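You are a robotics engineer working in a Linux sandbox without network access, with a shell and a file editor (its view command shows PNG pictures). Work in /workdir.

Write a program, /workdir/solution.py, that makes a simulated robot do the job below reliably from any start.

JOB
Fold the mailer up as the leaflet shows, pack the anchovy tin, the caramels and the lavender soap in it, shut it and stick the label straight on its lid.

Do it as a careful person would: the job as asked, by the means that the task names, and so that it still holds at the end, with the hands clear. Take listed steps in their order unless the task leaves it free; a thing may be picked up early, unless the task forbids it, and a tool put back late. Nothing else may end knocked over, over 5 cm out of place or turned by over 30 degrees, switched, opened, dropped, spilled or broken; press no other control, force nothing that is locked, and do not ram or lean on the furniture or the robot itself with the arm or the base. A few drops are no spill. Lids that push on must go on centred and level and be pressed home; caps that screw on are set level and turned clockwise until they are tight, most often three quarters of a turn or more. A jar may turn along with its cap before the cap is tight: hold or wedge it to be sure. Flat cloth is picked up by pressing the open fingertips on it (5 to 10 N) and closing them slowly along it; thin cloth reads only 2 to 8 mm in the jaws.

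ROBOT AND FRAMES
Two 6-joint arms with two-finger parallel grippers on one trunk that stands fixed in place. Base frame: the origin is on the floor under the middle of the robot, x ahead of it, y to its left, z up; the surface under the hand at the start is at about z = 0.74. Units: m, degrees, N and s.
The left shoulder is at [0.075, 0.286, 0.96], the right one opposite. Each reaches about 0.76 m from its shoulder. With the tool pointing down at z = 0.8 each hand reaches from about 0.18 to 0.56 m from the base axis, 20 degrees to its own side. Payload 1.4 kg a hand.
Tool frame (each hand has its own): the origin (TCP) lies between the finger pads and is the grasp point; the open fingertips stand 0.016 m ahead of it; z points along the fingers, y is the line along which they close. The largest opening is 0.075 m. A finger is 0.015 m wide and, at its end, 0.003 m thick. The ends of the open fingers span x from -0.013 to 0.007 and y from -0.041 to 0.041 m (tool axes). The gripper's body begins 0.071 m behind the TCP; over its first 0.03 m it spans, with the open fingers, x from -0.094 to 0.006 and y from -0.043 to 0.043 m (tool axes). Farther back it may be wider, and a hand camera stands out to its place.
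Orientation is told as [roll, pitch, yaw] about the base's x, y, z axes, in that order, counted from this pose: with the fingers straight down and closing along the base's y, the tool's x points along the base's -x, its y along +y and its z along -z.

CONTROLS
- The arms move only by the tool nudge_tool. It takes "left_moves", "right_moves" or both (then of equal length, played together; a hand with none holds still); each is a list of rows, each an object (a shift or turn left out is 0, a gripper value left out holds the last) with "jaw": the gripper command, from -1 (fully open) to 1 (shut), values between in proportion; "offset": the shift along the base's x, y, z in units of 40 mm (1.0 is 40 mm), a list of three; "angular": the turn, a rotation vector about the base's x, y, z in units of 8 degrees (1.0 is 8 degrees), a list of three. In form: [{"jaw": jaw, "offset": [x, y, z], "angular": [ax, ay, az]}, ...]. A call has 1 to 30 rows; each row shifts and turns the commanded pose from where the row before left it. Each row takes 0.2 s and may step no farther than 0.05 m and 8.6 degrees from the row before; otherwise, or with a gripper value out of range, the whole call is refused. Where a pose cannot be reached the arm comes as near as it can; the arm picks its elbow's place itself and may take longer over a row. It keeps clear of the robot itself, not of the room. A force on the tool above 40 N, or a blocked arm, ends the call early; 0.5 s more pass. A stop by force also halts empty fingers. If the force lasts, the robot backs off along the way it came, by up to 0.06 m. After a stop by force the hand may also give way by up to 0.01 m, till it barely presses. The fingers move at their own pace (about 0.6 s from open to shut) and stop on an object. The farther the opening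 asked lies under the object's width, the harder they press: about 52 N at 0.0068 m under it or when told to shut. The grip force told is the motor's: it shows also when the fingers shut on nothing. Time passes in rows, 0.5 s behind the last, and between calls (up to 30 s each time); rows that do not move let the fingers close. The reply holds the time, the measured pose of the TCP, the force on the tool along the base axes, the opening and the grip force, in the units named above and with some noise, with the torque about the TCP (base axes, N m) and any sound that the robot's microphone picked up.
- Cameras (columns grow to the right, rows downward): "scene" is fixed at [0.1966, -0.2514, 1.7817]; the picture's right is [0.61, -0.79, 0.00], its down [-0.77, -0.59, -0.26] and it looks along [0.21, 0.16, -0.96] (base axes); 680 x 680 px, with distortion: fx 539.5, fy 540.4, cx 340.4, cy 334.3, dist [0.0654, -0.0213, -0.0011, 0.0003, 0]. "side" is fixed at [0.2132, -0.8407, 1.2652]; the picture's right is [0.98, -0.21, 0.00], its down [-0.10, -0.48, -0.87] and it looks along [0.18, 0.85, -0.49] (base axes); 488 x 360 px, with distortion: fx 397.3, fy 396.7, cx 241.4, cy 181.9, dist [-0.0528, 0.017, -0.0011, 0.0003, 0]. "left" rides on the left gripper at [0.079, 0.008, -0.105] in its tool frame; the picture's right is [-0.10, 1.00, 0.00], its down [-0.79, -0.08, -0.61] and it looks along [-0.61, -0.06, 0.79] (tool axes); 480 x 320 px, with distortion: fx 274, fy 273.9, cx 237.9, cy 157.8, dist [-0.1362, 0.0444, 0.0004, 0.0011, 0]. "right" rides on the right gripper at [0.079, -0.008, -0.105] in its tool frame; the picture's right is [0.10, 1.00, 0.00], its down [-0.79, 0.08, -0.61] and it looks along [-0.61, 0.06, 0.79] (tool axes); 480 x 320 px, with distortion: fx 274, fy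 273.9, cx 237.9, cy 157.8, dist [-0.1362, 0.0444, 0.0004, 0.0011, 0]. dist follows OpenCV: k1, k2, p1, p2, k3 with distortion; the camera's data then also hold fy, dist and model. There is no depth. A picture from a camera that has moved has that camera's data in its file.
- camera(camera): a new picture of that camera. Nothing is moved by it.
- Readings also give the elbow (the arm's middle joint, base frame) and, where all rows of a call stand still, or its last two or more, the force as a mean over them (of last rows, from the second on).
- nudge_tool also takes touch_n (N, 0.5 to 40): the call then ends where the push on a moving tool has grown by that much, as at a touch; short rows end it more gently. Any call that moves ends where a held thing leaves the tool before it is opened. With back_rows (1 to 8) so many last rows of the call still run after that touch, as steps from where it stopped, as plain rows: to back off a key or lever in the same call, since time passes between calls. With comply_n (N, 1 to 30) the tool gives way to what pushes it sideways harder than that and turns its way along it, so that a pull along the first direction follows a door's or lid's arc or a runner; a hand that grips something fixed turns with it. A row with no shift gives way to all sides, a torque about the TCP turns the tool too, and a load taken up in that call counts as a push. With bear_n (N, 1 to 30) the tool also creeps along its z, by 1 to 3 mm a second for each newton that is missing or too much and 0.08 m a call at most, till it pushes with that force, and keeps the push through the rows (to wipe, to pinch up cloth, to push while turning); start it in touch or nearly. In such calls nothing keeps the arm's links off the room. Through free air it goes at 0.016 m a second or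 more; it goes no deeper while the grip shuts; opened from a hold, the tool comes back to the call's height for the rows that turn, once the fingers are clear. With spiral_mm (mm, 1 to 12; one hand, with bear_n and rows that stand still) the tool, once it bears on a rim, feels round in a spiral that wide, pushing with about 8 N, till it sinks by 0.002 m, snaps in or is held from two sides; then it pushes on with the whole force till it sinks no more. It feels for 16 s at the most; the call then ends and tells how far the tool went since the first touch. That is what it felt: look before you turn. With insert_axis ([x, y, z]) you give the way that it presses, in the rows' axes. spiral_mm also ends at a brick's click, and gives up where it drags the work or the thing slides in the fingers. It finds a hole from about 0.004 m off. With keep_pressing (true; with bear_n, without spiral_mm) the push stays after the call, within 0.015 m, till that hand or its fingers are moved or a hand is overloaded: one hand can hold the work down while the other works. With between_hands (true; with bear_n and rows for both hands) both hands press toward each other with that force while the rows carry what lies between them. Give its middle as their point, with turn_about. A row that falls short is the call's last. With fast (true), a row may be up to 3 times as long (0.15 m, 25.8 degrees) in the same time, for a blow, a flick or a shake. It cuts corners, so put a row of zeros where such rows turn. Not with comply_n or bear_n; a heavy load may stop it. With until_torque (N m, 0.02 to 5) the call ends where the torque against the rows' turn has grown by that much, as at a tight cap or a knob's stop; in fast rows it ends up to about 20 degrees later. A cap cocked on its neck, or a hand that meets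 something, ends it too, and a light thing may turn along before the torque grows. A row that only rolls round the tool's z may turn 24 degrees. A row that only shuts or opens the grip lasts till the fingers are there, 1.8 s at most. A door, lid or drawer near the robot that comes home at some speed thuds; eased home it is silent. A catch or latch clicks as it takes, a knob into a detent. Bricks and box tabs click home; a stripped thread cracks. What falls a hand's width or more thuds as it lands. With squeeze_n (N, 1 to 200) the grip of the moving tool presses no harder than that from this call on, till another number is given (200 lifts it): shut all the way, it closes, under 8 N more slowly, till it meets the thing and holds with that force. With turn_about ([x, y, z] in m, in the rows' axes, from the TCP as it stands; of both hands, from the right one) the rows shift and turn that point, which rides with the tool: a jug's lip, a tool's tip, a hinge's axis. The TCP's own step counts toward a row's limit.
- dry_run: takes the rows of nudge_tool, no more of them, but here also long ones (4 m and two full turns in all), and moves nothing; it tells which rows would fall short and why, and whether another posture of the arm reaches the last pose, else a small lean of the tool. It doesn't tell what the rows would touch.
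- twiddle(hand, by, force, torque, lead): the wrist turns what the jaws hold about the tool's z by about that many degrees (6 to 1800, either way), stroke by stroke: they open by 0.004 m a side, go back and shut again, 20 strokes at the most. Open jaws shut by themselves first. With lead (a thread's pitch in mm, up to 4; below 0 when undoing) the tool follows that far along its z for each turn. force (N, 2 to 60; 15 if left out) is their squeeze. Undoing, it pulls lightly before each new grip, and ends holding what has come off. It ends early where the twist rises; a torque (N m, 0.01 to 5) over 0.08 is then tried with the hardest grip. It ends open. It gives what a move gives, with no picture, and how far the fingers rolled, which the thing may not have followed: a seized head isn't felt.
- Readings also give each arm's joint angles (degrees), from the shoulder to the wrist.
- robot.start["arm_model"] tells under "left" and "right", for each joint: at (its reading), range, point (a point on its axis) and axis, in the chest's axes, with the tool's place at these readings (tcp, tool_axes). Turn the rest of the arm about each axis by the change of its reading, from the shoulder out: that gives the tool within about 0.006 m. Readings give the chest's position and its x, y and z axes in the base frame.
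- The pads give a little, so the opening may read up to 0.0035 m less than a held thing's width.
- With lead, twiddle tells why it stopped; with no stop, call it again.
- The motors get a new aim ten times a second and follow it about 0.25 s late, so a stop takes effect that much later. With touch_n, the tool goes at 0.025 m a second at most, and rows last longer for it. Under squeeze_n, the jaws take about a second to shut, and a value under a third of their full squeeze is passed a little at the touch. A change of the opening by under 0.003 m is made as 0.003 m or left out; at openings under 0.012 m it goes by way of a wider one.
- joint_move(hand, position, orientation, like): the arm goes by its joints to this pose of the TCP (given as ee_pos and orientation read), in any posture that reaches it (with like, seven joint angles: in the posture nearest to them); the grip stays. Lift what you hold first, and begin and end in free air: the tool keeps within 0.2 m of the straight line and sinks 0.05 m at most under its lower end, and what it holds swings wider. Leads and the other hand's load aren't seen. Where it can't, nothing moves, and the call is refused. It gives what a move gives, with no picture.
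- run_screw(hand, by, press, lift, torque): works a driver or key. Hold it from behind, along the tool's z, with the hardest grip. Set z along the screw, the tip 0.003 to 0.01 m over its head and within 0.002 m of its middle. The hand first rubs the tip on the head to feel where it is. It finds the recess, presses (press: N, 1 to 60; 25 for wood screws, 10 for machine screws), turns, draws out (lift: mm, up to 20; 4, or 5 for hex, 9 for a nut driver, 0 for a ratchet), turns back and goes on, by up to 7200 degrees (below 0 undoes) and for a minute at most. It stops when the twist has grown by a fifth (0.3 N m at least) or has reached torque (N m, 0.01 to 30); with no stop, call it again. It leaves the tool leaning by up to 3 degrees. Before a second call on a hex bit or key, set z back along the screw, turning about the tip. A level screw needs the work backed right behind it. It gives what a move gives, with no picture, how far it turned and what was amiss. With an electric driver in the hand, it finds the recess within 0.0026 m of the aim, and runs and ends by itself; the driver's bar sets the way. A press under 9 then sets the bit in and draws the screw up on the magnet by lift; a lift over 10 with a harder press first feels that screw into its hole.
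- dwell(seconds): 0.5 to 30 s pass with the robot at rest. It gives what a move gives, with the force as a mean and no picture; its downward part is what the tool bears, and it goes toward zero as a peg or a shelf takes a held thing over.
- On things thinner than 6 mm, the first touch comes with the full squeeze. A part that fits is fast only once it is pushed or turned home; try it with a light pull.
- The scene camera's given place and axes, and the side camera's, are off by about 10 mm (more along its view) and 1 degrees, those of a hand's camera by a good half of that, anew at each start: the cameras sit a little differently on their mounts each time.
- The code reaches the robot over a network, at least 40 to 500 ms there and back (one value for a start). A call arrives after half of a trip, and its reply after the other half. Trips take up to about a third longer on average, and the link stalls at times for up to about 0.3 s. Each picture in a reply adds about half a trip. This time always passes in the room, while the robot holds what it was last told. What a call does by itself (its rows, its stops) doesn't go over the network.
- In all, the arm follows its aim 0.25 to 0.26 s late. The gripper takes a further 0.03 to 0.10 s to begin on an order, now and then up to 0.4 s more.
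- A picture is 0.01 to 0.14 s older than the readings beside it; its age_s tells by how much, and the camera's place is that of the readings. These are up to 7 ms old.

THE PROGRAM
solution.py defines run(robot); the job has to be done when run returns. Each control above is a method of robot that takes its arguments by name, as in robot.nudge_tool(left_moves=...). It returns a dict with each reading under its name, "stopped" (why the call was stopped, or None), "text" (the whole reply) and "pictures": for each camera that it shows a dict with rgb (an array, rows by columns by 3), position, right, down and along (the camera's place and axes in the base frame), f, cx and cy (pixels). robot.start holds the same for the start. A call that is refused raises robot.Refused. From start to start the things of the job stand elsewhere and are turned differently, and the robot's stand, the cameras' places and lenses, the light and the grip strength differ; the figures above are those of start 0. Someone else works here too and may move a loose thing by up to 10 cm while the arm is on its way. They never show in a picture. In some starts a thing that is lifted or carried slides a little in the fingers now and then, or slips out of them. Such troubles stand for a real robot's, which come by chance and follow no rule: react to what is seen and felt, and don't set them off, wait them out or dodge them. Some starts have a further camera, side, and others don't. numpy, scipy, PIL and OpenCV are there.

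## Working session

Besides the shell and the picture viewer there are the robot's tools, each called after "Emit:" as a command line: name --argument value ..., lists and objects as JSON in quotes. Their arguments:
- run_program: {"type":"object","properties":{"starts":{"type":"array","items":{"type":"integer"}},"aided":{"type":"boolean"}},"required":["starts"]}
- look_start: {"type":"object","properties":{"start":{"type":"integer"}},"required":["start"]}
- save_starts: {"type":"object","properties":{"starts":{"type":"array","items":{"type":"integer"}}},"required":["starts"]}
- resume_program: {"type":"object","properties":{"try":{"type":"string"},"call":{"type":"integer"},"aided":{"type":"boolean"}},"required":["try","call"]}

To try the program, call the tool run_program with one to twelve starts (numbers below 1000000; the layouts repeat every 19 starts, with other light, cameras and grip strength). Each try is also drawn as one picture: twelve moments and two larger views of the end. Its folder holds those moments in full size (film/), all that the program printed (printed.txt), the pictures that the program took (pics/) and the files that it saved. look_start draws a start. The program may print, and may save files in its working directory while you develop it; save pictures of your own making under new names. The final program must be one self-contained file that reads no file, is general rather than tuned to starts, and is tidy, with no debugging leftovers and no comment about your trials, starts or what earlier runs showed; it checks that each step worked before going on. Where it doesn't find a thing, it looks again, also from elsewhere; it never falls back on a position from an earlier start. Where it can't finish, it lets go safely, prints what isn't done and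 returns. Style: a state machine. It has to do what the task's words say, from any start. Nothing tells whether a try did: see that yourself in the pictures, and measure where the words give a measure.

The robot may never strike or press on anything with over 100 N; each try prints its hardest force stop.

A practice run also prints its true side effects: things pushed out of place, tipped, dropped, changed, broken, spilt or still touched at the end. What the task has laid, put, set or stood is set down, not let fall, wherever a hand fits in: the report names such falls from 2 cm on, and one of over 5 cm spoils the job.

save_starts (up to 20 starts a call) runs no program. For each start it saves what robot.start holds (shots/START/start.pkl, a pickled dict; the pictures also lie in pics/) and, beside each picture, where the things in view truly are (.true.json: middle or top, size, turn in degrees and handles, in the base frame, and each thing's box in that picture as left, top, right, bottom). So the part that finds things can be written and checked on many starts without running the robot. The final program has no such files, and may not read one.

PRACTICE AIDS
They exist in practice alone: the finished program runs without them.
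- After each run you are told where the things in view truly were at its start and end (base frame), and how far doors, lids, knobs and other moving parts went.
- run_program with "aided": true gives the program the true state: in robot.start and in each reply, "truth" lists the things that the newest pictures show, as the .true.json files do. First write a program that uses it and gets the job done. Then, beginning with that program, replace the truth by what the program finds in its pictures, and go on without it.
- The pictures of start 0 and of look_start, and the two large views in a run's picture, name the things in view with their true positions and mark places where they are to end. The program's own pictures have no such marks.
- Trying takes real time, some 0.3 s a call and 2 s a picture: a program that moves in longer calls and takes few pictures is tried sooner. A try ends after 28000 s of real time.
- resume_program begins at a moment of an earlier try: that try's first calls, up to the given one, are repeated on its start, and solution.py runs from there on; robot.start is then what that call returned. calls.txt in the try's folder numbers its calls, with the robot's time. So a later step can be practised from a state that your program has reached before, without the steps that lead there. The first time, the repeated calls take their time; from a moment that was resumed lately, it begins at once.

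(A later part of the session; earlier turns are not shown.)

```bash
cd /workdir; cat src/c_room.py src/d_base.py src/b_mailer.py
```

```text
# ---------------------------------------------------------------- keeping clear

def arm_balls():
    """Balls that cover an arm: link, place, radius and which way the ball goes with the jaws."""
    balls = [(0, x, 0, 0.007, 0.05, 0) for x in (-0.2, -0.165, -0.125, -0.085, -0.045)]
    balls += [(0, -0.25, 0, -0.044, 0.066, 0), (1, -0.036, 0, 0.027, 0.047, 0), (1, 0.07, 0, -0.067, 0.031, 0),
              (1, 0.103, 0, -0.069, 0.025, 0), (1, 0.045, 0, -0.03, 0.035, 0), (1, 0.03, 0, -0.04, 0.03, 0), (1, 0.04, 0, -0.074, 0.033, 0),
              (2, 0, 0, -0.03, 0.03, 0), (3, -0.044, 0, -0.14, 0.031, 0), (3, -0.044, 0, -0.11, 0.031, 0),
              (3, 0.088, 0, -0.115, 0.025, 0), (3, 0.04, 0, -0.125, 0.012, 0)]
    pairs = [(1, 0, 0.012, 0, 0.033, 0), (3, -0.1, 0.034, -0.099, 0.013, 0), (3, -0.085, 0.035, -0.105, 0.016, 0),
             (3, -0.044, 0.04, -0.1, 0.014, 0)]
    pairs += [(3, x, y, -0.086, 0.015, 0) for x in (-0.08, -0.056, -0.032, -0.009) for y in (0.01, 0.029)]
    for z, thick in ((-0.06, 0.024), (-0.045, 0.017), (-0.03, 0.011), (-0.018, 0.008), (-0.008, 0.006), (0.002, 0.0045), (0.01, 0.0035)):
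        r = max(thick / 2, 0.003)
        back = np.interp(z, [-0.058, -0.03, 0.016], [-0.094, -0.047, -0.005]) + 1.3 * r
        count = int((0.007 - back) / max(1.5 * r, 0.008)) + 2
        pairs += [(3, x, thick - r, z, r, 1) for x in np.linspace(0.007 - r, min(back, 0.007 - r), count)]
    return np.array(balls + pairs + [(k, x, -y, z, r, -j) for k, x, y, z, r, j in pairs])


BALLS = arm_balls()
RADII = BALLS[:, 4]


def balls_at(arm, q, opening, balls=BALLS):
    """The middles of an arm's balls; q and the opening may be stacks."""
    T, points, axes = arm.chain(q)
    pitch, top, roll = axes[..., 3, :], SIDE[arm.name] * axes[..., 4, :], -SIDE[arm.name] * axes[..., 5, :]
    fore = unit(points[..., 3, :] - points[..., 2, :])
    fore = fore * np.cos(0.24) + np.cross(pitch, fore) * np.sin(0.24)
    links = [np.stack([fore, pitch, np.cross(fore, pitch), points[..., 3, :]], -2),
             np.stack([top, pitch, np.cross(top, pitch), points[..., 3, :]], -2),
             np.stack([top, np.cross(roll, top), roll, points[..., 5, :]], -2), np.swapaxes(T[..., :3, :], -1, -2)]
    local = np.c_[balls[:, 1:4], np.ones(len(balls))]
    middles = np.empty(q.shape[:-1] + (len(balls), 3))
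    for k, link in enumerate(links):
        middles[..., balls[:, 0] == k, :] = local[balls[:, 0] == k] @ link
    return place(arm.foot(arm.errors), middles + balls[:, 5:6] * (np.asarray(opening)[..., None] / 2 * T[..., :3, 1])[..., None, :])


class Slab:
    """A convex outline with a thickness, standing on the x-y plane of a pose."""

    def __init__(self, pose, outline, thickness):
        outline = cv2.convexHull(np.float32(outline))[:, 0].astype(float)
        sides = unit(np.roll(outline, -1, 0) - outline)
        normals = np.c_[sides[:, 1], -sides[:, 0]]
        normals = np.vstack([normals, unit(normals + np.roll(normals, 1, 0))])
        planes = np.c_[normals, 0 * normals[:, 0], -(normals * np.vstack([outline, outline])).sum(1)]
        self.planes = np.vstack([[0, 0, 1, -thickness / 2], planes]) @ inverse(pose)
        self.half = thickness / 2

    def distance(self, points):
        """How far points lie outside the slab; below zero inside it."""
        off = self.planes[:, :3] @ points.reshape(-1, 3).T + self.planes[:, 3:]
        beside, above = off[1:].max(0), abs(off[0]) - self.half
        outside = np.hypot(np.maximum(beside, 0), np.maximum(above, 0))
        return (outside + np.minimum(np.maximum(beside, above), 0)).reshape(points.shape[:-1])


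def off_robot(arm, points):
    """How far points lie from the robot's trunk and shoulders, as told by the foot of an arm."""
    x, y, z = np.moveaxis(place(inverse(arm.foot(arm.errors)), points), -1, 0)
    ahead, above = x - 0.16, abs(z - 0.8275) - 0.0375
    trunk = np.hypot(np.maximum(ahead, 0), np.maximum(above, 0)) + np.minimum(np.maximum(ahead, above), 0)
    return np.minimum(trunk, np.sqrt((x - 0.065) ** 2 + (abs(y) - 0.3) ** 2 + np.maximum(z - 0.96, 0) ** 2) - 0.055)


def between(balls, radii, others, other_radii):
    """The least room between two sets of balls, or stacks of sets."""
    squares = (balls ** 2).sum(-1)[..., None] + (others ** 2).sum(-1)[..., None, :] - 2 * balls @ np.swapaxes(others, -1, -2)
    return (np.sqrt(np.maximum(squares, 0)) - radii[:, None] - other_radii).min((-1, -2))


class Router:
    """Finds ways for one arm between slabs, the table, the robot and the other arm."""

    def __init__(self, hands, hand, slabs, opening, load=None):
        self.arm, self.slabs, self.opening, self.load = hands[hand], slabs, opening, load
        other = hands[OTHER[hand]]
        self.other = balls_at(other, other.posture(other.goal), other.opening)

    def room(self, poses):
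        """The least room (m) that is left at each pose."""
        poses = np.asarray(poses)
        q = self.arm.posture(poses)
        balls, radii = balls_at(self.arm, q, self.opening), RADII
        rooms = [self.arm.slack(q), (off_robot(self.arm, balls) - radii).min(-1) - 0.008,
                 between(balls, radii, self.other, radii) - 0.008,
                 (balls[..., 2] - radii + np.where(BALLS[:, 5] == 0, -0.004, 0.03)).min(-1) - TABLE]
        if self.load is not None:
            balls, radii = np.concatenate([balls, place(poses, self.load)], -2), np.r_[radii, [0.009] * len(self.load)]
        return np.min(rooms + [(slab.distance(balls) - radii).min(-1) for slab in self.slabs], 0)

    def route(self, goal, margin=0.02):
        """Poses that lead to the goal."""
        start, s = self.arm.goal, SIDE[self.arm.name]
        first, last = self.room([start, goal])
        if last < -0.01:
            raise Trouble(f"the {self.arm.name} hand has no room at {np.round(goal[:3, 3], 3)}")
        ends = np.array([np.r_[place(T, TIP), attitude(T[:3, :3])] for T in (start, goal)])
        home = np.array([0.3, s * 0.28, TABLE + 0.14, 0, 12, 0])
        ways = [[], [np.r_[home[:3], ends[1, 3:]]], [np.r_[home[:3], ends[0, 3:]]], [home], list(ends + [0, 0, 0.05, 0, 0, 0])]
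        chance = np.random.default_rng(0)
        for k in range(200):
            count = 1 if k < 70 else 2
            middles = [ends[0] + (ends[1] - ends[0]) * (j + chance.uniform(0.1, 0.9)) / count for j in range(count)]
            ways.append([m + [-0.02, s * 0.04, 0.04, 0, 5, 0] + chance.normal(0, [0.05, 0.08, 0.04, 30, 12, 12]) for m in middles])
        best, most = None, -0.025
        for way in ways:
            poses = [tip_at(v[:3], aim(*v[3:])) for v in way] + [goal]
            path = np.array([T for A, B in zip([start] + poses, poses) for T in line(A, B, 0.022, 8.0)])
            due = np.minimum(margin, np.minimum(*[room - 0.003 + 0.15 * length(place(path, TIP) - end[:3])
                                                  for room, end in zip((first, last), ends)]))
            spare = (self.room(path) - due).min()
            if spare > most and self.arm.slack(self.arm.posture(path)).min() > min(first, last, 0.002) - 0.002:
                best, most = poses, spare
            if most >= -0.001:
                break
        if best is None:
            raise Trouble(f"the {self.arm.name} hand finds no way to {np.round(goal[:3, 3], 3)}")
        return best


# ---------------------------------------------------------------- looking and getting about

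AHEAD, LEFT = np.array([1.0, 0.0, 0.0]), np.array([0.0, 1.0, 0.0])
SPINE = np.array([0.007, 0.0, 0.016])  # the end of the fingers' straight edge
AREAS = {"mailer": (0.18, 0.62, -0.3, 0.38), "feeder": (0.25, 0.8, -0.65, 0.2), "leaflet": (0.5, 0.95, -0.4, 0.5),
         **{name: (0.15, 0.8, -0.62, 0.68) for name in GOODS}}
YAWS = {"mailer": np.arange(0, 360, 6), "feeder": np.arange(-70, 71, 10), "leaflet": np.arange(-32, 33, 4),
        **{name: np.arange(0, 180, 15) for name in GOODS}}


class Moved(Trouble):
    """A thing is no longer where the hand set out for."""


def jaws_at(opening):
    return 1 - 2 * opening / 0.075


def sided(hand, yaw, ahead, leftward):
    """Tool axes as given for work on the left side, mirrored for the right."""
    return aim(SIDE[hand] * yaw, ahead, SIDE[hand] * leftward)


def agreement(marks, name):
    """How many marks of a thing or a panel the pictures should show, and the share of them that they do."""
    agreed = [ok for *owners, ok in marks if name in owners]
    return len(agreed), sum(agreed) / max(len(agreed), 1)


class Worker:
    """Looks at the things and moves the hands among them. Poses called local are in the mailer's frame."""

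    def __init__(self, hands):
        self.hands, self.sight = hands, Sight(hands)
        self.angles, self.square = dict.fromkeys(CREASES, 0.0), set()
        self.loads, self.edges, self.views, self.marks = {}, [], [], []

    @property
    def box(self):
        return self.sight.pose("mailer")

    def expect(self, condition, otherwise):
        if not condition:
            raise Trouble(otherwise)

    def trace(self, text, hand=None, tip=TIP):
        pass

    # ------------------------------------------------------------ looking

    def take_views(self, cameras=None):
        """New pictures; a hand that presses on something is bent, and takes none."""
        self.views = [self.sight.view(c) for c in cameras or self.sight.cameras if c not in HANDS or length(self.hands[c].push) < 5]

    def tell_creases(self):
        self.sight.state[STATE["creases"]] = np.radians([self.angles[c] for c in CREASES])

    def fit(self, things, slack):
        """Fit to the newest pictures; slack holds the creases that are in more doubt than usual."""
        self.tell_creases()
        return self.sight.fit(self.views, things, [0.5 if c in self.square else slack.get(c, 2.0 if self.angles[c] else 0.7) for c in CREASES])

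    def search(self, thing, near=False):
        """Search the newest pictures for a thing: near its last place, or all over."""
        area, yaws, height = AREAS.get(thing), YAWS.get(thing), TABLE
        if near:
            x, y, height = self.sight.pose(thing)[:3, 3]
            area = (x - 0.14, x + 0.14, y - 0.14, y + 0.14)
            yaws = heading(self.sight.pose(thing)) + np.arange(-60, 61, 6) if thing in ("mailer", "label") else yaws
        self.tell_creases()
        pose, match = self.sight.find(self.views, thing, area, yaws, height, self.edges)
        self.trace(f"search {thing} {match:.2f}")
        return pose if match > (0.2 if thing == "leaflet" else 0.5 if thing in GOODS else 0.45) else None

    def locate(self, thing, stirred=0.0, slack={}, anywhere=False):
        """Measure a thing in the newest pictures, where it may have shifted by so much.

        Gives the share of its edges that agree, or 0 if it wasn't seen. A good whose edges glint is taken as it was found.
        """
        sight, tries = self.sight, []
        for searching in (False, True):
            kept, known = (sight.state.copy(), sight.doubt.copy(), dict(sight.heights)), thing in sight.heights
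            pose = self.search(thing, known and not anywhere) if searching else sight.pose(thing) if known else None
            if pose is not None:
                shift = 0.012 if searching else stirred
                sight.suppose(thing, pose, shift, shift * (300 if thing == "mailer" else 700))
                state, doubt, marks = self.fit([thing], slack)
                count, share = agreement(marks, thing)
                self.trace(f"locate {thing} {count} {share:.2f}")
                if count >= 8:
                    tries.append((share - 0.1 * searching, pose, state, doubt, marks))
                if searching and thing in GOODS:
                    tries.append((0.46, pose, sight.state.copy(), sight.doubt.copy(), []))
            sight.state, sight.doubt, sight.heights = kept
            if tries and tries[-1][0] > 0.72:
                break
        share, pose, state, doubt, self.marks = max(tries, key=lambda t: t[0], default=(0,) * 5)
        if share < 0.45:
            return 0.0
        sight.heights[thing] = pose[2, 3]
        sight.accept(state, doubt)
        if thing == "mailer":
            for crease, angle in zip(CREASES, np.degrees(state[STATE["creases"]])):
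                if crease not in self.square and (self.angles[crease] or crease in slack):
                    self.angles[crease] = angle
        return share

    def look(self, stirred=0.003, slack={}, cameras=None):
        """Look at the mailer. Tells whether it was seen."""
        self.take_views(cameras)
        return self.locate("mailer", stirred, slack)

    def measure(self, creases, low, high):
        """Find in the newest pictures how far some creases, which bend alike, are folded."""
        self.tell_creases()
        step, expected = 4.0 / len(creases), self.angles[creases[0]]
        angles = np.arange(low, high + 1.0, step) + 1e-3
        moving = "floor" if creases[0] == self.sight.root else creases[0]
        best = angles[(self.sight.scan(self.views, creases, angles, step, moving) - 0.04 * abs(angles - expected)).argmax()]
        new, old = self.sight.scan(self.views, creases, [best, expected], step, "floor")
        self.trace(f"scan {creases[0]} {expected:.0f} {best:.0f} {new - old:.0f}")
        if new - old > 0.05 * abs(best - expected):
            self.angles.update(dict.fromkeys(creases, best))

    def check(self, ranges, stirred=0.003):
        """Look at the mailer after work on some creases; ranges tells for each group how far it may be folded now."""
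        self.take_views()
        return self.assess(ranges, stirred)

    def assess(self, ranges, stirred):
        """Measure the creases that were worked on, and any other whose panel isn't where it should be."""
        ranges = {group: span for group, span in ranges.items() if group[0] not in self.square}
        worked, before = [crease for group in ranges for crease in group], dict(self.angles)
        seen = self.locate("mailer", stirred, dict.fromkeys(worked, 6.0))
        for group, span in ranges.items():
            self.measure(group, *span)
        seen = self.locate("mailer", 0.001 if seen else stirred, dict.fromkeys(worked, 2.5))
        if not seen:
            self.angles.update(before)
        counts = {c: agreement(self.marks, c) for c in CREASES if seen and c not in worked and c not in self.square
                  and not ("ear" in c and self.angles[c.split()[0] + " outer"] > 35)}
        strays = [crease for crease, (count, share) in counts.items() if count >= 10 and share < 0.45]
        for crease in strays:
            self.measure((crease,), -20 * ("ear" in crease), 116)
        return self.locate("mailer", 0.001, dict.fromkeys(strays, 2.5)) if strays else seen

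    def reassess(self, ranges):
        """Look at the mailer after a mishap: till its sides are up, it may lie on its floor or on its back."""
        sight, outcomes = self.sight, []
        self.take_views()
        for root in ("floor", "back") if 3 < max(self.angles["back"], 90 * (("back",) in ranges)) else ("floor",):
            kept = sight.state.copy(), sight.doubt.copy(), dict(self.angles)
            sight.root = root
            outcomes.append((self.assess(ranges, 0.008) + 0.03 * (root == "floor"), root, sight.state, sight.doubt, self.angles))
            sight.state, sight.doubt, self.angles = kept
            if outcomes[0][0] > 0.85:
                break
        share, sight.root, state, doubt, self.angles = max(outcomes, key=lambda outcome: outcome[0])
        sight.accept(state, doubt)
        return share > 0.4

    # ------------------------------------------------------------ getting about

    def solid(self, thing):
        """A slab that covers a thing other than the mailer."""
        pose = self.sight.pose(thing)
        if thing == "feeder":
            return Slab(pose, np.vstack([FEEDER, LABEL]), FEEDER_TOP + 0.002)
        if thing == "leaflet":
            return Slab(pose @ LEAFLET @ frame(-0.05 * UP), rectangle(0.3, 0.425) + [0.148, 0], 0.05)
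        return Slab(pose, rectangle(*GOODS[thing]["size"][:2]), GOODS[thing]["size"][2])

    def solids(self, *but):
        return [self.solid(thing) for thing in self.sight.heights if thing not in ("mailer", "label") + but]

    def panels(self):
        """The local pose of each panel."""
        poses = folded(self.angles)
        return {name: inverse(poses[self.sight.root]) @ poses[name] for name in PANELS}

    def outline(self):
        """Local points along the edges of the panels."""
        panels = self.panels()
        return np.vstack([place(panels[p.name], np.vstack([p.corners, p.marks[1::3, :3]])) for p in PARTS if p.thing == "mailer"])

    def router(self, hand, jaw=None, but=()):
        opening = self.hands[hand].opening if jaw is None else 0.075 * (1 - jaw) / 2
        raised = [Slab(self.box @ T, PANELS[name][3], CARD) for name, T in self.panels().items() if abs(T[2, 2] - 1) + abs(T[2, 3]) > 0.003]
        return Router(self.hands, hand, raised + self.solids(*but), opening, self.loads.get(hand))

    def rise(self, hand, height):
        """Lift a hand to a height: straight up, or where its arm is stretched, toward the shoulder."""
        arm = self.hands[hand]
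        lift, inward = TABLE + height - place(arm.goal, TIP)[2], unit((arm.points[0] - arm.goal[:3, 3]) * [1, 1, 0])
        if lift > 0.002:
            ends = [shifted(arm.goal, lift * (UP + share * inward)) for share in (0, 0.3, 0.7)]
            self.hands.go(hand, max(ends, key=lambda T: min(arm.slack(arm.posture(T)), 0.0)))

    def travel(self, hand, pose, height, jaw=None):
        """To a pose, by way of a height over the table."""
        self.rise(hand, min(height, 0.1))
        self.hands.anchor(hand)
        router, fall = self.router(hand, jaw), max(0.0, TABLE + height - place(pose, TIP)[2])
        ways = [way * fall * share for share in (1, 0.5) for way in (UP, UP / 2 + pose[:3, 2] / min(2 * pose[2, 2], -1), pose[:3, 2] / min(pose[2, 2], -0.5))]
        above = max((shifted(pose, way) for way in ways), key=lambda T: min(0.012, router.room(line(pose, T, 0.02)).min()))
        self.trace(f"room {hand[0]} {router.room(line(pose, above, 0.02) + [pose]).min() * 1e3:.0f}")
        self.hands.go(hand, *router.route(above), pose, jaw=jaw, rest=1, free=True)

    def reach(self, hand, local, height, jaw=None):
        self.travel(hand, self.box @ local, height, jaw)

    def approach(self, hand, local, height, jaw=None):
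        """Travel to a local pose, and make sure there that the mailer has stayed."""
        aimed = self.box @ local
        self.reach(hand, local, height, jaw)
        seen = self.look(cameras=["scene", *HANDS]) or self.look(0.01)
        if not seen or length((self.box @ local - aimed)[:3, 3]) > 0.012:
            raise Moved("the mailer has moved")
        if length(gap(self.box @ local, self.hands[hand].goal)[:3]) > 0.0015:
            self.go(hand, local, step=0.004, rest=1, free=True)

    def park(self, hand):
        """Wait beside the mailer, with the camera on it."""
        x, y = self.box[:2, 3]
        pose = tip_at([max(x - 0.07, 0.29), y + SIDE[hand] * 0.25, TABLE + 0.16], sided(hand, -25, 8, -14))
        if length(gap(pose, self.hands[hand].goal)) > 0.04:
            self.travel(hand, pose, 0.12)

    def go(self, hand, *poses, push=None, **options):
        """Straight lines through local poses, with a local push."""
        self.hands.go(hand, *[self.box @ T for T in poses], push=None if push is None else self.box[:3, :3] @ push, **options)

    def follow(self, paths, jaws=None, pushes={}, **options):
        """Paths of local poses, with local pushes."""
        self.hands.follow({h: [self.box @ T for T in path] for h, path in paths.items()}, jaws,
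                          pushes={h: np.asarray(p) @ self.box[:3, :3].T for h, p in pushes.items()}, **options)

    def press(self, hand, push, rows=3):
        self.hands.press(hand, self.box[:3, :3] @ push, rows)

    def take_along(self, hands, shifts):
        """Move a thing on which these hands press over the table, by a stack of ever greater shifts."""
        arms = {h: self.hands[h] for h in hands}
        paths = {h: shifts @ tip_at(place(arm.pose, arm.contact), arm.goal[:3, :3], arm.contact) for h, arm in arms.items()}
        drags = {h: 2 * unit(np.gradient(place(paths[h], arm.contact), axis=0) + 1e-9) for h, arm in arms.items()}
        self.hands.follow(paths, pushes={h: drags[h] - 4 * UP for h in arms}, rest=2)
        for _ in range(3):
            lags = [(place(arm.goal, arm.contact) - place(arm.pose, arm.contact)) * [1, 1, 0] for arm in arms.values()]
            self.trace(f"lags {np.array(lags)[:, :2].ravel() * 1e3}")
            if max(map(length, lags)) < 0.003:
                break
            for arm, lag in zip(arms.values(), lags):
                arm.push = 2 * lag / max(length(lag), 0.004) - 4 * UP
            self.hands.send({h: [arm.correct()] * 3 for h, arm in arms.items()})

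    def lift_off(self, hands):
        arms = {h: self.hands[h] for h in hands}
        self.hands.follow({h: [arm.goal] * 2 for h, arm in arms.items()}, pushes=dict.fromkeys(arms, -3 * UP))
        self.hands.follow({h: line(arm.goal, shifted(arm.goal, 0.025 * UP), 0.008) for h, arm in arms.items()})
        for arm in arms.values():
            arm.contact = TIP

    # ------------------------------------------------------------ the survey

    def stand_aside(self, hand, x=0.28, y=0.5):
        pose = tip_at([x, SIDE[hand] * y, TABLE + 0.23], sided(hand, 0, 0, 0))
        self.hands.anchor(hand)
        jaw = None if hand in self.loads else OPEN
        self.hands.go(hand, *self.router(hand, jaw).route(pose), jaw=jaw, rest=1, free=True)

    def calibrate(self, hand):
        """Look at the blank from many sides, which tells the errors of the arm and of its camera."""
        views, mount = [], self.sight.view(hand).mount
        for swing in ((0, 0, 0), (-40, 22, 5), (-95, 8, -12), (-55, -6, -38), (0, 25, -20), (35, 8, -48), (85, 0, -35), (50, -10, -15)):
            R, router = sided(hand, *swing), self.router(hand, OPEN)
            ray = R @ unit([-0.42, 0, 1])
            target = place(self.box, [0.05, 0, 0])
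            poses = [tip_at(target + shift - far * ray, R, mount[:3, 3]) for far in (0.3, 0.35)
                     for shift in np.array([(x, SIDE[hand] * y, 0) for y in (0, 0.06, 0.12) for x in (0, -0.05, 0.05, -0.1)])]
            poses = [T for T, room in zip(poses, router.room(poses)) if room > 0.025 and place(T, TIP)[2] > TABLE + 0.115]
            if poses:
                self.hands.go(hand, *router.route(poses[0]), rest=1, free=True)
                self.look(cameras=[hand], stirred=0.0001)
                views += self.views
        self.expect(len(views) > 3, f"the {hand} hand can't look at the blank")
        self.sight.find_fingertips(hand, views)

    def seek(self, things):
        """Find things, from one place after another till all are found."""
        for x, y in ((0.28, 0.5), (0.26, 0.34), (0.24, 0.57), (0.37, 0.24)):
            for hand in sorted(HANDS, key=lambda h: -SIDE[h] * self.hands[h].tip[1]):
                self.stand_aside(hand, x, y)
            self.take_views()
            self.edges = max(self.edges, self.sight.table_edges(self.views[0]), key=len)
            if "leaflet" in things and self.search("leaflet") is not None:
                self.sight.suppose("leaflet", self.search("leaflet"))
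            things = [t for t in things if not (t in self.sight.heights if t == "leaflet" else self.locate(t, 0.004, anywhere=True))]
            if not things:
                return
        self.expect(things == ["leaflet"], f"not found: {', '.join(things)}")

    def survey(self):
        self.hands.limber()
        self.seek(["mailer"])
        for hand in HANDS:
            self.calibrate(hand)
            self.stand_aside(hand)
        self.seek(["mailer", "feeder", "leaflet", *GOODS])


# ---------------------------------------------------------------- the things
# The mailer's own frame: origin under the middle of the floor panel, x toward the lid, y to the left, z up.

CARD = 0.0028
UP = np.array([0.0, 0.0, 1.0])


def mirrored(half):
    return half + [(x, -y) for x, y in half[::-1]]


def cut_blank():
    """Each panel as (parent, point on its crease, direction away from the crease, outline on the flat blank)."""
    notch = [(-120.8 + 11 * np.cos(a), 11 * np.sin(a)) for a in np.radians([22, 56, 90])]
    tuck = [(236.8, 81.5), (274, 81.5), (286, 77), (292.8, 62)]
    ear = [(61, 95), (61, 148), (103.5, 148), (117.8, 122.5), (119, 95)]
    wing = [(124, 87.5), (128, 100), (136.8, 112), (173.5, 140), (210.5, 140), (229.5, 87.5)]
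    panels = {
        "floor": (None, (0, 0), (1, 0), mirrored([(-59, 98.3), (59, 98.3)])),
        "front": ("floor", (-59, 0), (-1, 0), mirrored(notch + [(-120.8, 95), (-59, 95)])),
        "back": ("floor", (59, 0), (1, 0), mirrored([(59, 95), (122.2, 95)])),
        "lid": ("back", (122.2, 0), (1, 0), mirrored([(122.2, 87.5), (236.8, 87.5)])),
        "tuck": ("lid", (236.8, 0), (1, 0), mirrored(tuck)),
    }
    for hand, s in SIDE.items():
        sided = {
            "front ear": ("front", 95, [(-x, y) for x, y in ear]),
            "back ear": ("back", 95, ear),
            "wing": ("lid", 87.5, wing),
            "outer": ("floor", 98.3, [(-59.8, 98.3), (-59.8, 161.3), (59.8, 161.3), (59.8, 98.3)]),
            "top": (hand + " outer", 161.3, [(-56, 161.3), (-56, 168.2), (56, 168.2), (56, 161.3)]),
            "inner": (hand + " top", 168.2, [(-56, 168.2), (-53, 227), (53, 227), (56, 168.2)]),
        }
        for name, (parent, crease, outline) in sided.items():
            panels[f"{hand} {name}"] = (parent, (0, s * crease), (0, s), [(x, s * y) for x, y in outline])
    return {name: (parent, np.r_[np.array(point) / 1000, CARD / 2], np.r_[out, 0.0], np.array(outline) / 1000)
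            for name, (parent, point, out, outline) in panels.items()}


PANELS = cut_blank()


def folded(angles):
    """For each panel, the pose that takes points of the flat blank to their folded place."""
    poses = {None: np.eye(4)}
    for name, (parent, point, out, _) in PANELS.items():
        R = turn(np.array([out[1], -out[0], 0]) * np.radians(angles.get(name, 0.0)))
        poses[name] = poses[parent] @ frame(point - R @ point, R)
    return poses


def hinges(panel):
    """The creases between a panel and the floor."""
    return [] if panel == "floor" else [panel] + hinges(PANELS[panel][0])


def rectangle(length, width):
    return np.array([(1, 1), (-1, 1), (-1, -1), (1, -1)]) * [length / 2, width / 2]


CREASES = [name for name in PANELS if name != "floor"]
# Each good is lowered a little aside of its bed, clear of the one before, and leans away from the nearest side wall.
GOODS = {
    "anchovy tin": {"size": (0.092, 0.048, 0.018), "hand": "left", "bed": 0.049, "aside": 0.0, "lean": 10},
    "caramels": {"size": (0.085, 0.042, 0.018), "hand": "left", "bed": -0.004, "aside": -0.009, "lean": 0},
    "lavender soap": {"size": (0.062, 0.040, 0.018), "hand": "right", "bed": -0.053, "aside": -0.006, "lean": -10},
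}
LABEL = rectangle(0.092, 0.091)  # in the feeder's frame, whose x points from the label's free end into the feeder
FEEDER, FEEDER_TOP = rectangle(0.118, 0.12) + [0.036, 0], 0.075
LEAFLET = frame(R=ry(-59))  # the sheet, in the frame of the middle of its lower edge
```

```bash
cd /workdir; grep -n "shut the lid" runs/103_start39/trace.txt | tail -2; awk '/== shut the lid/{f=1} f' runs/103_start39/trace.txt | grep -v "locate\|forked\|room [lr]" | cut -c1-220 | head -90
```

```text
1267:  [1747] == shut the lid (110,)
  [1747] == shut the lid (110,)
  [1752] SEE mailer  380 50 y-19.8 err -14 2 0.2 0.2s
   [1763] STOPPED stopped in row 4 (right hand): the held thing left the tool; the commanded pose is now the measured one
  [1768] pressed 7 r [-50.   10.2  65.6] miss [-4.5  4.8 -0.1] felt [-0.6  1.4 -7.7]
  [1778] SEE mailer  383 49 y-19.9 err -15 2 0.1 L=91(91) T=88(88) LW=92(92) 0.2s
  [1778] SEE mailer  383 49 y-19.9 err -15 2 0.1 0.2s
  [1778] scan lid 91 84 -1
--- snapshot at call 1778
  [1778] rooms [-90.7]
  [1778] station for 1 steps
  [1778] to [375.  70.] -4 in 5
  [1778] hold l 36 of 54 [-6.8 64.1 81.1] room [15.  43.  97.6]
  [1780] hold r 36 of 54 [ -6.8 -64.1  81.1] room [15.1 43.1 59.4]
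  [1785] SEE mailer  384 50 y-20.1 err -14 3 -0.1 0.2s
  [1787] lags [-3.8  1.7  7.4  0.3]
  [1788] lags [-2.7  1.4  6.6  1.4]
  [1789] lags [-3.2  1.5  6.4  1.2]
  [1792] SEE mailer  376 64 y-12.9 err -15 3 0.1 0.1s
  [1793] lags [-5.8  2.4  8.3  2.2]
  [1794] lags [-4.1  1.6  8.5  2.6]
  [1795] lags [-3.1  1.3  8.4  2.6]
  [1798] SEE mailer  376 64 y-12.8 err -15 3 0.2 0.1s
  [1804] SEE mailer  376 64 y-13.0 err -15 3 -0.0 0.2s
  [1804] hold l 36 of 54 [-6.8 64.1 81.1] room [15.  43.  53.4]
  [1807] hold r 36 of 54 [ -6.8 -64.1  81.1] room [15.1 43.1 59.3]
  [1813] SEE mailer  376 64 y-12.9 err -15 3 0.1 0.2s
  [1815] lags [-6.6  1.8  7.7  1.7]
  [1816] lags [-5.   1.7  7.2  2.5]
  [1817] lags [-0.1 -2.1  7.4  2.2]
  [1820] SEE mailer  376 64 y-12.6 err -15 2 0.4 0.1s
  [1821] lags [-4.8  0.6  8.2  2. ]
  [1822] lags [-4.6  1.   8.5  2.2]
  [1823] lags [-4.5  0.9  8.5  2.2]
  [1826] SEE mailer  376 64 y-12.6 err -15 2 0.4 0.1s
  [1832] SEE mailer  376 65 y-12.7 err -15 3 0.3 0.2s
  [1832] hold l 36 of 54 [-6.8 64.1 81.1] room [15. 43. 56.]
  [1835] hold r 36 of 54 [ -6.8 -64.1  81.1] room [15.1 43.1 59.3]
  [1841] SEE mailer  376 64 y-12.6 err -15 2 0.4 0.1s
  [1843] lags [-7.8  2.7  7.7  2.1]
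  [1844] lags [-7.6  3.1  7.2  2.8]
  [1845] lags [-7.2  2.9  7.2  2.8]
  [1848] SEE mailer  376 64 y-12.5 err -15 2 0.5 0.1s
  [1849] lags [-7.6  2.8  8.3  2.3]
  [1850] lags [-5.6  2.2  7.6  1.8]
  [1851] lags [-5.5  1.7  7.6  1.8]
  [1854] SEE mailer  376 64 y-12.5 err -15 2 0.5 0.1s
  [1860] SEE mailer  376 65 y-12.7 err -15 3 0.3 0.2s
  [1860] hold l 36 of 54 [-6.8 64.1 81.1] room [15.  43.  55.5]
  [1863] hold r 36 of 54 [ -6.8 -64.1  81.1] room [15.1 43.1 59.3]
  [1869] SEE mailer  376 64 y-12.6 err -15 2 0.4 0.2s
  [1871] lags [-7.8  2.8  7.4  1.9]
  [1872] lags [-5.4  2.5  6.7  3.3]
  [1873] lags [-0.1 -0.9  6.4  2.4]
  [1876] SEE mailer  376 65 y-12.3 err -15 2 0.7 0.1s
  [1877] lags [-7.4  1.6  7.9  1.7]
  [1878] lags [-6.8  1.7  7.7  2.1]
  [1879] lags [-6.   1.4  7.5  2. ]
  [1882] SEE mailer  376 65 y-12.3 err -15 2 0.7 0.1s
  [1888] SEE mailer  376 66 y-12.5 err -15 3 0.5 0.2s
  [1894] rooms [-18.8]
  [1894] == stick the label on (50, -15)
  [1900] SEE feeder  449 -116 y-29.7 err -15 5 0.3 0.0s
  [1905] pinched 0.0002 r [  81.8 -156.    85. ] miss [ -1.8   3.3 -12. ] felt [ 0.5 -0.5 -3.3]
  [1910] peeled 0.20930232558139536 r [  81.5 -154.7  161.7] miss [0.5 1.4 3.3] felt [-0.   0.4  0.3]
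  !! the right hand has no room at [0.3 0.1 0.9] ['lay_label', 'approach', 'reach', 'travel', 'route']
While working: the right hand has no room at [0.3 0.1 0.9]
  [1922] SEE mailer  376 65 y-12.2 err -15 2 0.8 0.3s
  [1922] SEE mailer  376 65 y-12.2 err -15 2 0.8 0.2s
--- snapshot at call 1922
  [1922] rooms [-14.4]
  [1922] station for 1 steps
  [1922] to [380.  60.] 0 in 4
  [1922] hold l 36 of 54 [-6.8  4.1 81.1] room [15.  43.  97.6]
  [1927] SEE mailer  376 65 y-12.1 err -15 2 0.9 0.2s
  [1929] lags [ 3.4 -5.8]
  [1930] lags [ 3.4 -5.7]
  [1931] lags [ 3.4 -5.6]
  [1935] SEE mailer  376 64 y-12.1 err -15 1 0.9 0.2s
  [1936] lags [ 1.3 -4.9]
  [1937] lags [ 0.8 -3.7]
  [1938] lags [ 0.4 -3.1]
  [1942] SEE mailer  378 61 y-11.9 err -13 -2 1.1 0.2s
  [1948] SEE mailer  378 61 y-12.1 err -13 -2 0.9 0.3s
  [1948] hold l 36 of 54 [-6.8  4.1 81.1] room [15.  43.  97.6]
  [1954] SEE mailer  378 61 y-12.0 err -13 -2 1.0 0.2s
  [1956] lags [ 1.5 -3.4]
  [1957] lags [ 1.7 -3.2]
  [1958] lags [ 1.6 -3.1]
  [1962] SEE mailer  378 61 y-11.9 err -13 -2 1.1 0.2s
  [1963] lags [ 0.8 -3.5]
```

```bash
cd /workdir; cat dev/ed.py dev/smoke.py dev/full.sh dev/res.sh dev/all19.sh; cat dev/rig2.py
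```

```text
def sub(p,a,b):
    p='/workdir/src/'+p;s=open(p).read();assert s.count(a)==1,(p,s.count(a),a);open(p,'w').write(s.replace(a,b))
def cut(p,a,b,new):
    """replace from the start of a up to the start of b"""
    p='/workdir/src/'+p;s=open(p).read();assert s.count(a)==1,(p,s.count(a),a);i=s.index(a);j=s.index(b,i+1) if b else len(s);open(p,'w').write(s[:i]+new+s[j:])
"""Rehearse every step from an early snapshot: catches slips of the pen"""
import sys;sys.path.insert(0,'/workdir/dev')
from rig2 import *
n=min(int(f.split('_')[-1][:-4]) for f in glob.glob('/workdir/runs/077_start5/ctx_*.pkl'))
w,tr=restore('077_start5',n);w.__class__=top()
w.hands.robot=types.SimpleNamespace(start={"pictures":{}},n=0)
for k,v in top()(w.hands).__dict__.items(): w.__dict__.setdefault(k,v)
steps=w.agenda()
for s,ways in zip(steps,w.rehearsals(steps)): print(s.name,[round(w.margins(x,on_table(.385,0,0)[None])[0]*1e3) for x in ways],end='; ')
print()
#!/bin/bash
cat > /workdir/solution.py <<EOF
import sys; sys.path.insert(0,'/workdir/dev')
from rig2 import *
def run(robot):
    w,spy=begin(robot); drive(w,'surveying',mishaps=8,tries=5)
EOF
cat /workdir/solution.py
#!/bin/bash
# res.sh RUN_start CALL "drive args"
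cat > /workdir/solution.py <<EOT
import sys; sys.path.insert(0,'/workdir/dev')
from rig2 import *
def run(robot):
    w,spy=begin(robot,'$1',$2); drive(w,$3)
EOT
cat /workdir/solution.py
export OMP_NUM_THREADS=1 OPENBLAS_NUM_THREADS=1; cd /workdir/dev; (python dry2.py 0 1 2 3 4 5 6 7 8 9 > /tmp/a.txt 2>&1 &  python dry2.py 10 11 12 13 14 15 16 17 18 > /tmp/b.txt 2>&1; wait); cat /tmp/a.txt /tmp/b.txt
"""Harness for the vision-driven program: tracing against truth, snapshots, look logs."""
from devrun import *
from sol import *
import time,copy,traceback
cv2.setNumThreads(1)
NAMES={'mailer front wall':'front','mailer back wall':'back','mailer lid':'lid','mailer tuck flap':'tuck'}
for h in HANDS:
    NAMES.update({f'mailer {h} front ear':f'{h} front ear',f'mailer {h} back ear':f'{h} back ear',f'mailer {h} lid wing':f'{h} wing',f'mailer {h} outer wall':f'{h} outer',f'mailer {h} wall top':f'{h} top',f'mailer {h} inner wall':f'{h} inner'})
AB={n:(''.join(w[0] for w in n.split()).upper()) for n in CREASES}
def true_pose(spy,n):
    t=spy.truth.get('label' if n=='feeder' else n)
    return t and on_table(*t['centre'][:2],t['yaw']+90*(n in('mailer','feeder','label')))
def _trace(self,text,hand=None,tip=TIP):
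    spy=getattr(self.hands,'robot',None)
    if spy is None: return
    s=''
    if text=='caught':
        if not isinstance(sys.exc_info()[1],Trouble): traceback.print_exc(file=sys.stdout)
        return
    if hand:
        a=self.hands[hand];I=inverse(self.box)
        s=f" {hand[0]} {place(I@a.pose,tip)*1e3} miss {(place(I@a.goal,tip)-place(I@a.pose,tip))*1e3} felt {I[:3,:3]@a.felt()}"
    print(f"  [{spy.n}] {text}{s}")
Worker.trace=_trace
_view=Sight.view
def view(self,camera,picture=None):
    v=_view(self,camera,picture);spy=self.hands.robot;v.n=getattr(spy,'n',0)
    if hasattr(spy,'fresh'): v.fresh=set(spy.fresh)
    return v
Sight.view=view
_locate=Worker.locate
def locate(self,thing,stirred=0.0,slack={},anywhere=False):
    spy=self.hands.robot
    if spy is None: return _locate(self,thing,stirred,slack,anywhere)
    rec=(thing,stirred,slack,self.sight.state.copy(),self.sight.doubt.astype(np.float32),dict(self.sight.heights),self.sight.root,dict(self.angles),[v.n for v in self.views])
    for v in self.views:
        if v.n not in spy.views:
            w=copy.copy(v);w.rgb=cv2.imencode('.png',np.clip(v.rgb*150,0,255).astype(np.uint8))[1];w.hidden=cv2.imencode('.png',v.hidden.astype(np.uint8))[1];w.shades={};spy.views[v.n]=1;pickle.dump(('view',v.n,w),spy.looks)
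    t0=time.time();ok=_locate(self,thing,stirred,slack,anywhere);fresh=set().union(*[v.fresh for v in self.views]);pickle.dump(('look',spy.n,rec,spy.truth,fresh),spy.looks);spy.looks.flush()
    s=f"  [{spy.n}] SEE {thing} {'' if ok else 'UNSEEN'}"
    if thing in self.sight.heights:
        P=self.sight.pose(thing);T=true_pose(spy,thing) if thing!='feeder' or not getattr(self,'peeled',0) else None;s+=' %.0f %.0f y%.1f'%(*P[:2,3]*1e3,heading(P))
        if T is not None: s+=' err %.0f %.0f %.1f'%(*(P-T)[:2,3]*1e3,wrap(heading(P)-heading(T),180 if thing in GOODS else 360))
    if thing=='mailer':
        tr={NAMES[n]:t['now'] for n,t in spy.truth.items() if n in NAMES and n in fresh};last=spy.__dict__.setdefault('lastA',{})
        for c,a in self.angles.items():
            if abs(a-last.get(c,0))>2 or (c in tr and abs(a-tr[c])>4): s+=f" {AB[c]}={a:.0f}"+(f"({tr[c]:.0f})" if c in tr else '');last[c]=a
    print(s,'%.1fs'%(time.time()-t0));return ok
Worker.locate=locate
def top():
    return getattr(S,'Job',Worker)
def begin(robot,run=None,n=0):
    spy=Spy(robot,n);spy.views={};spy.looks=open('looks.pkl','wb');pickle.dump(('start',robot.start),spy.looks);sys.stdout=open('trace.txt','w',buffering=1)
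    if run is None: w=top()(Hands(spy))
    else:
        w,tr=restore(run,n);w.__class__=top();w.hands.robot=spy;spy.truth={**tr,**spy.truth};w.views=[]
        if 'rolled' in w.__dict__: w.square=set();w.locked=set();[w.lock(h) for h in w.__dict__.pop('rolled')]
        for k,v in top()(w.hands).__dict__.items(): w.__dict__.setdefault(k,v)
        if isinstance(w.stowed,set): w.stowed={n:w.bed(n) for n in w.stowed}
    return w,spy
def keep(w):
    v=w.views;w.views=[];st=w.__dict__.pop('step',None);snap((w,w.hands.robot.truth),w.hands);w.views=v;w.step=st
def drive(w,state='choosing',until=None,most=99,mishaps=3,tries=3):
    """Run the state machine; stop before a step whose name holds `until`."""
    spy=w.hands.robot;n=0;n0=spy.n;t0=time.time()
    try:
        while state:
            if state=='choosing' and spy.n>n0: keep(w)
            if state=='recovering' and w.mishaps>=mishaps or state=='arranging' and w.attempts[w.step.name]>tries: break
            if state=='arranging':
                n+=1
                if n>most or until and until in w.step.name: break
            if hasattr(w,'advance'): state=w.advance(state)
            else: state=getattr(w,state)()
    except Exception: traceback.print_exc(file=sys.stdout)
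    finally: print('END',state,spy.n,'%.0fs'%(time.time()-t0),time.strftime('%H:%M'),spy.angles(),'|',spy.box());finish(spy)
_init=Trouble.__init__
def _ti(s,*a): _init(s,*a);print('  !!',*a,[f.name for f in traceback.extract_stack()][-6:-1])
Trouble.__init__=_ti
def finish(spy):
    import resource
    print('cpu %.0fs mem %dMB'%(time.process_time(),resource.getrusage(0).ru_maxrss/1024));sys.stdout.flush();sys.stdout=sys.__stdout__
```

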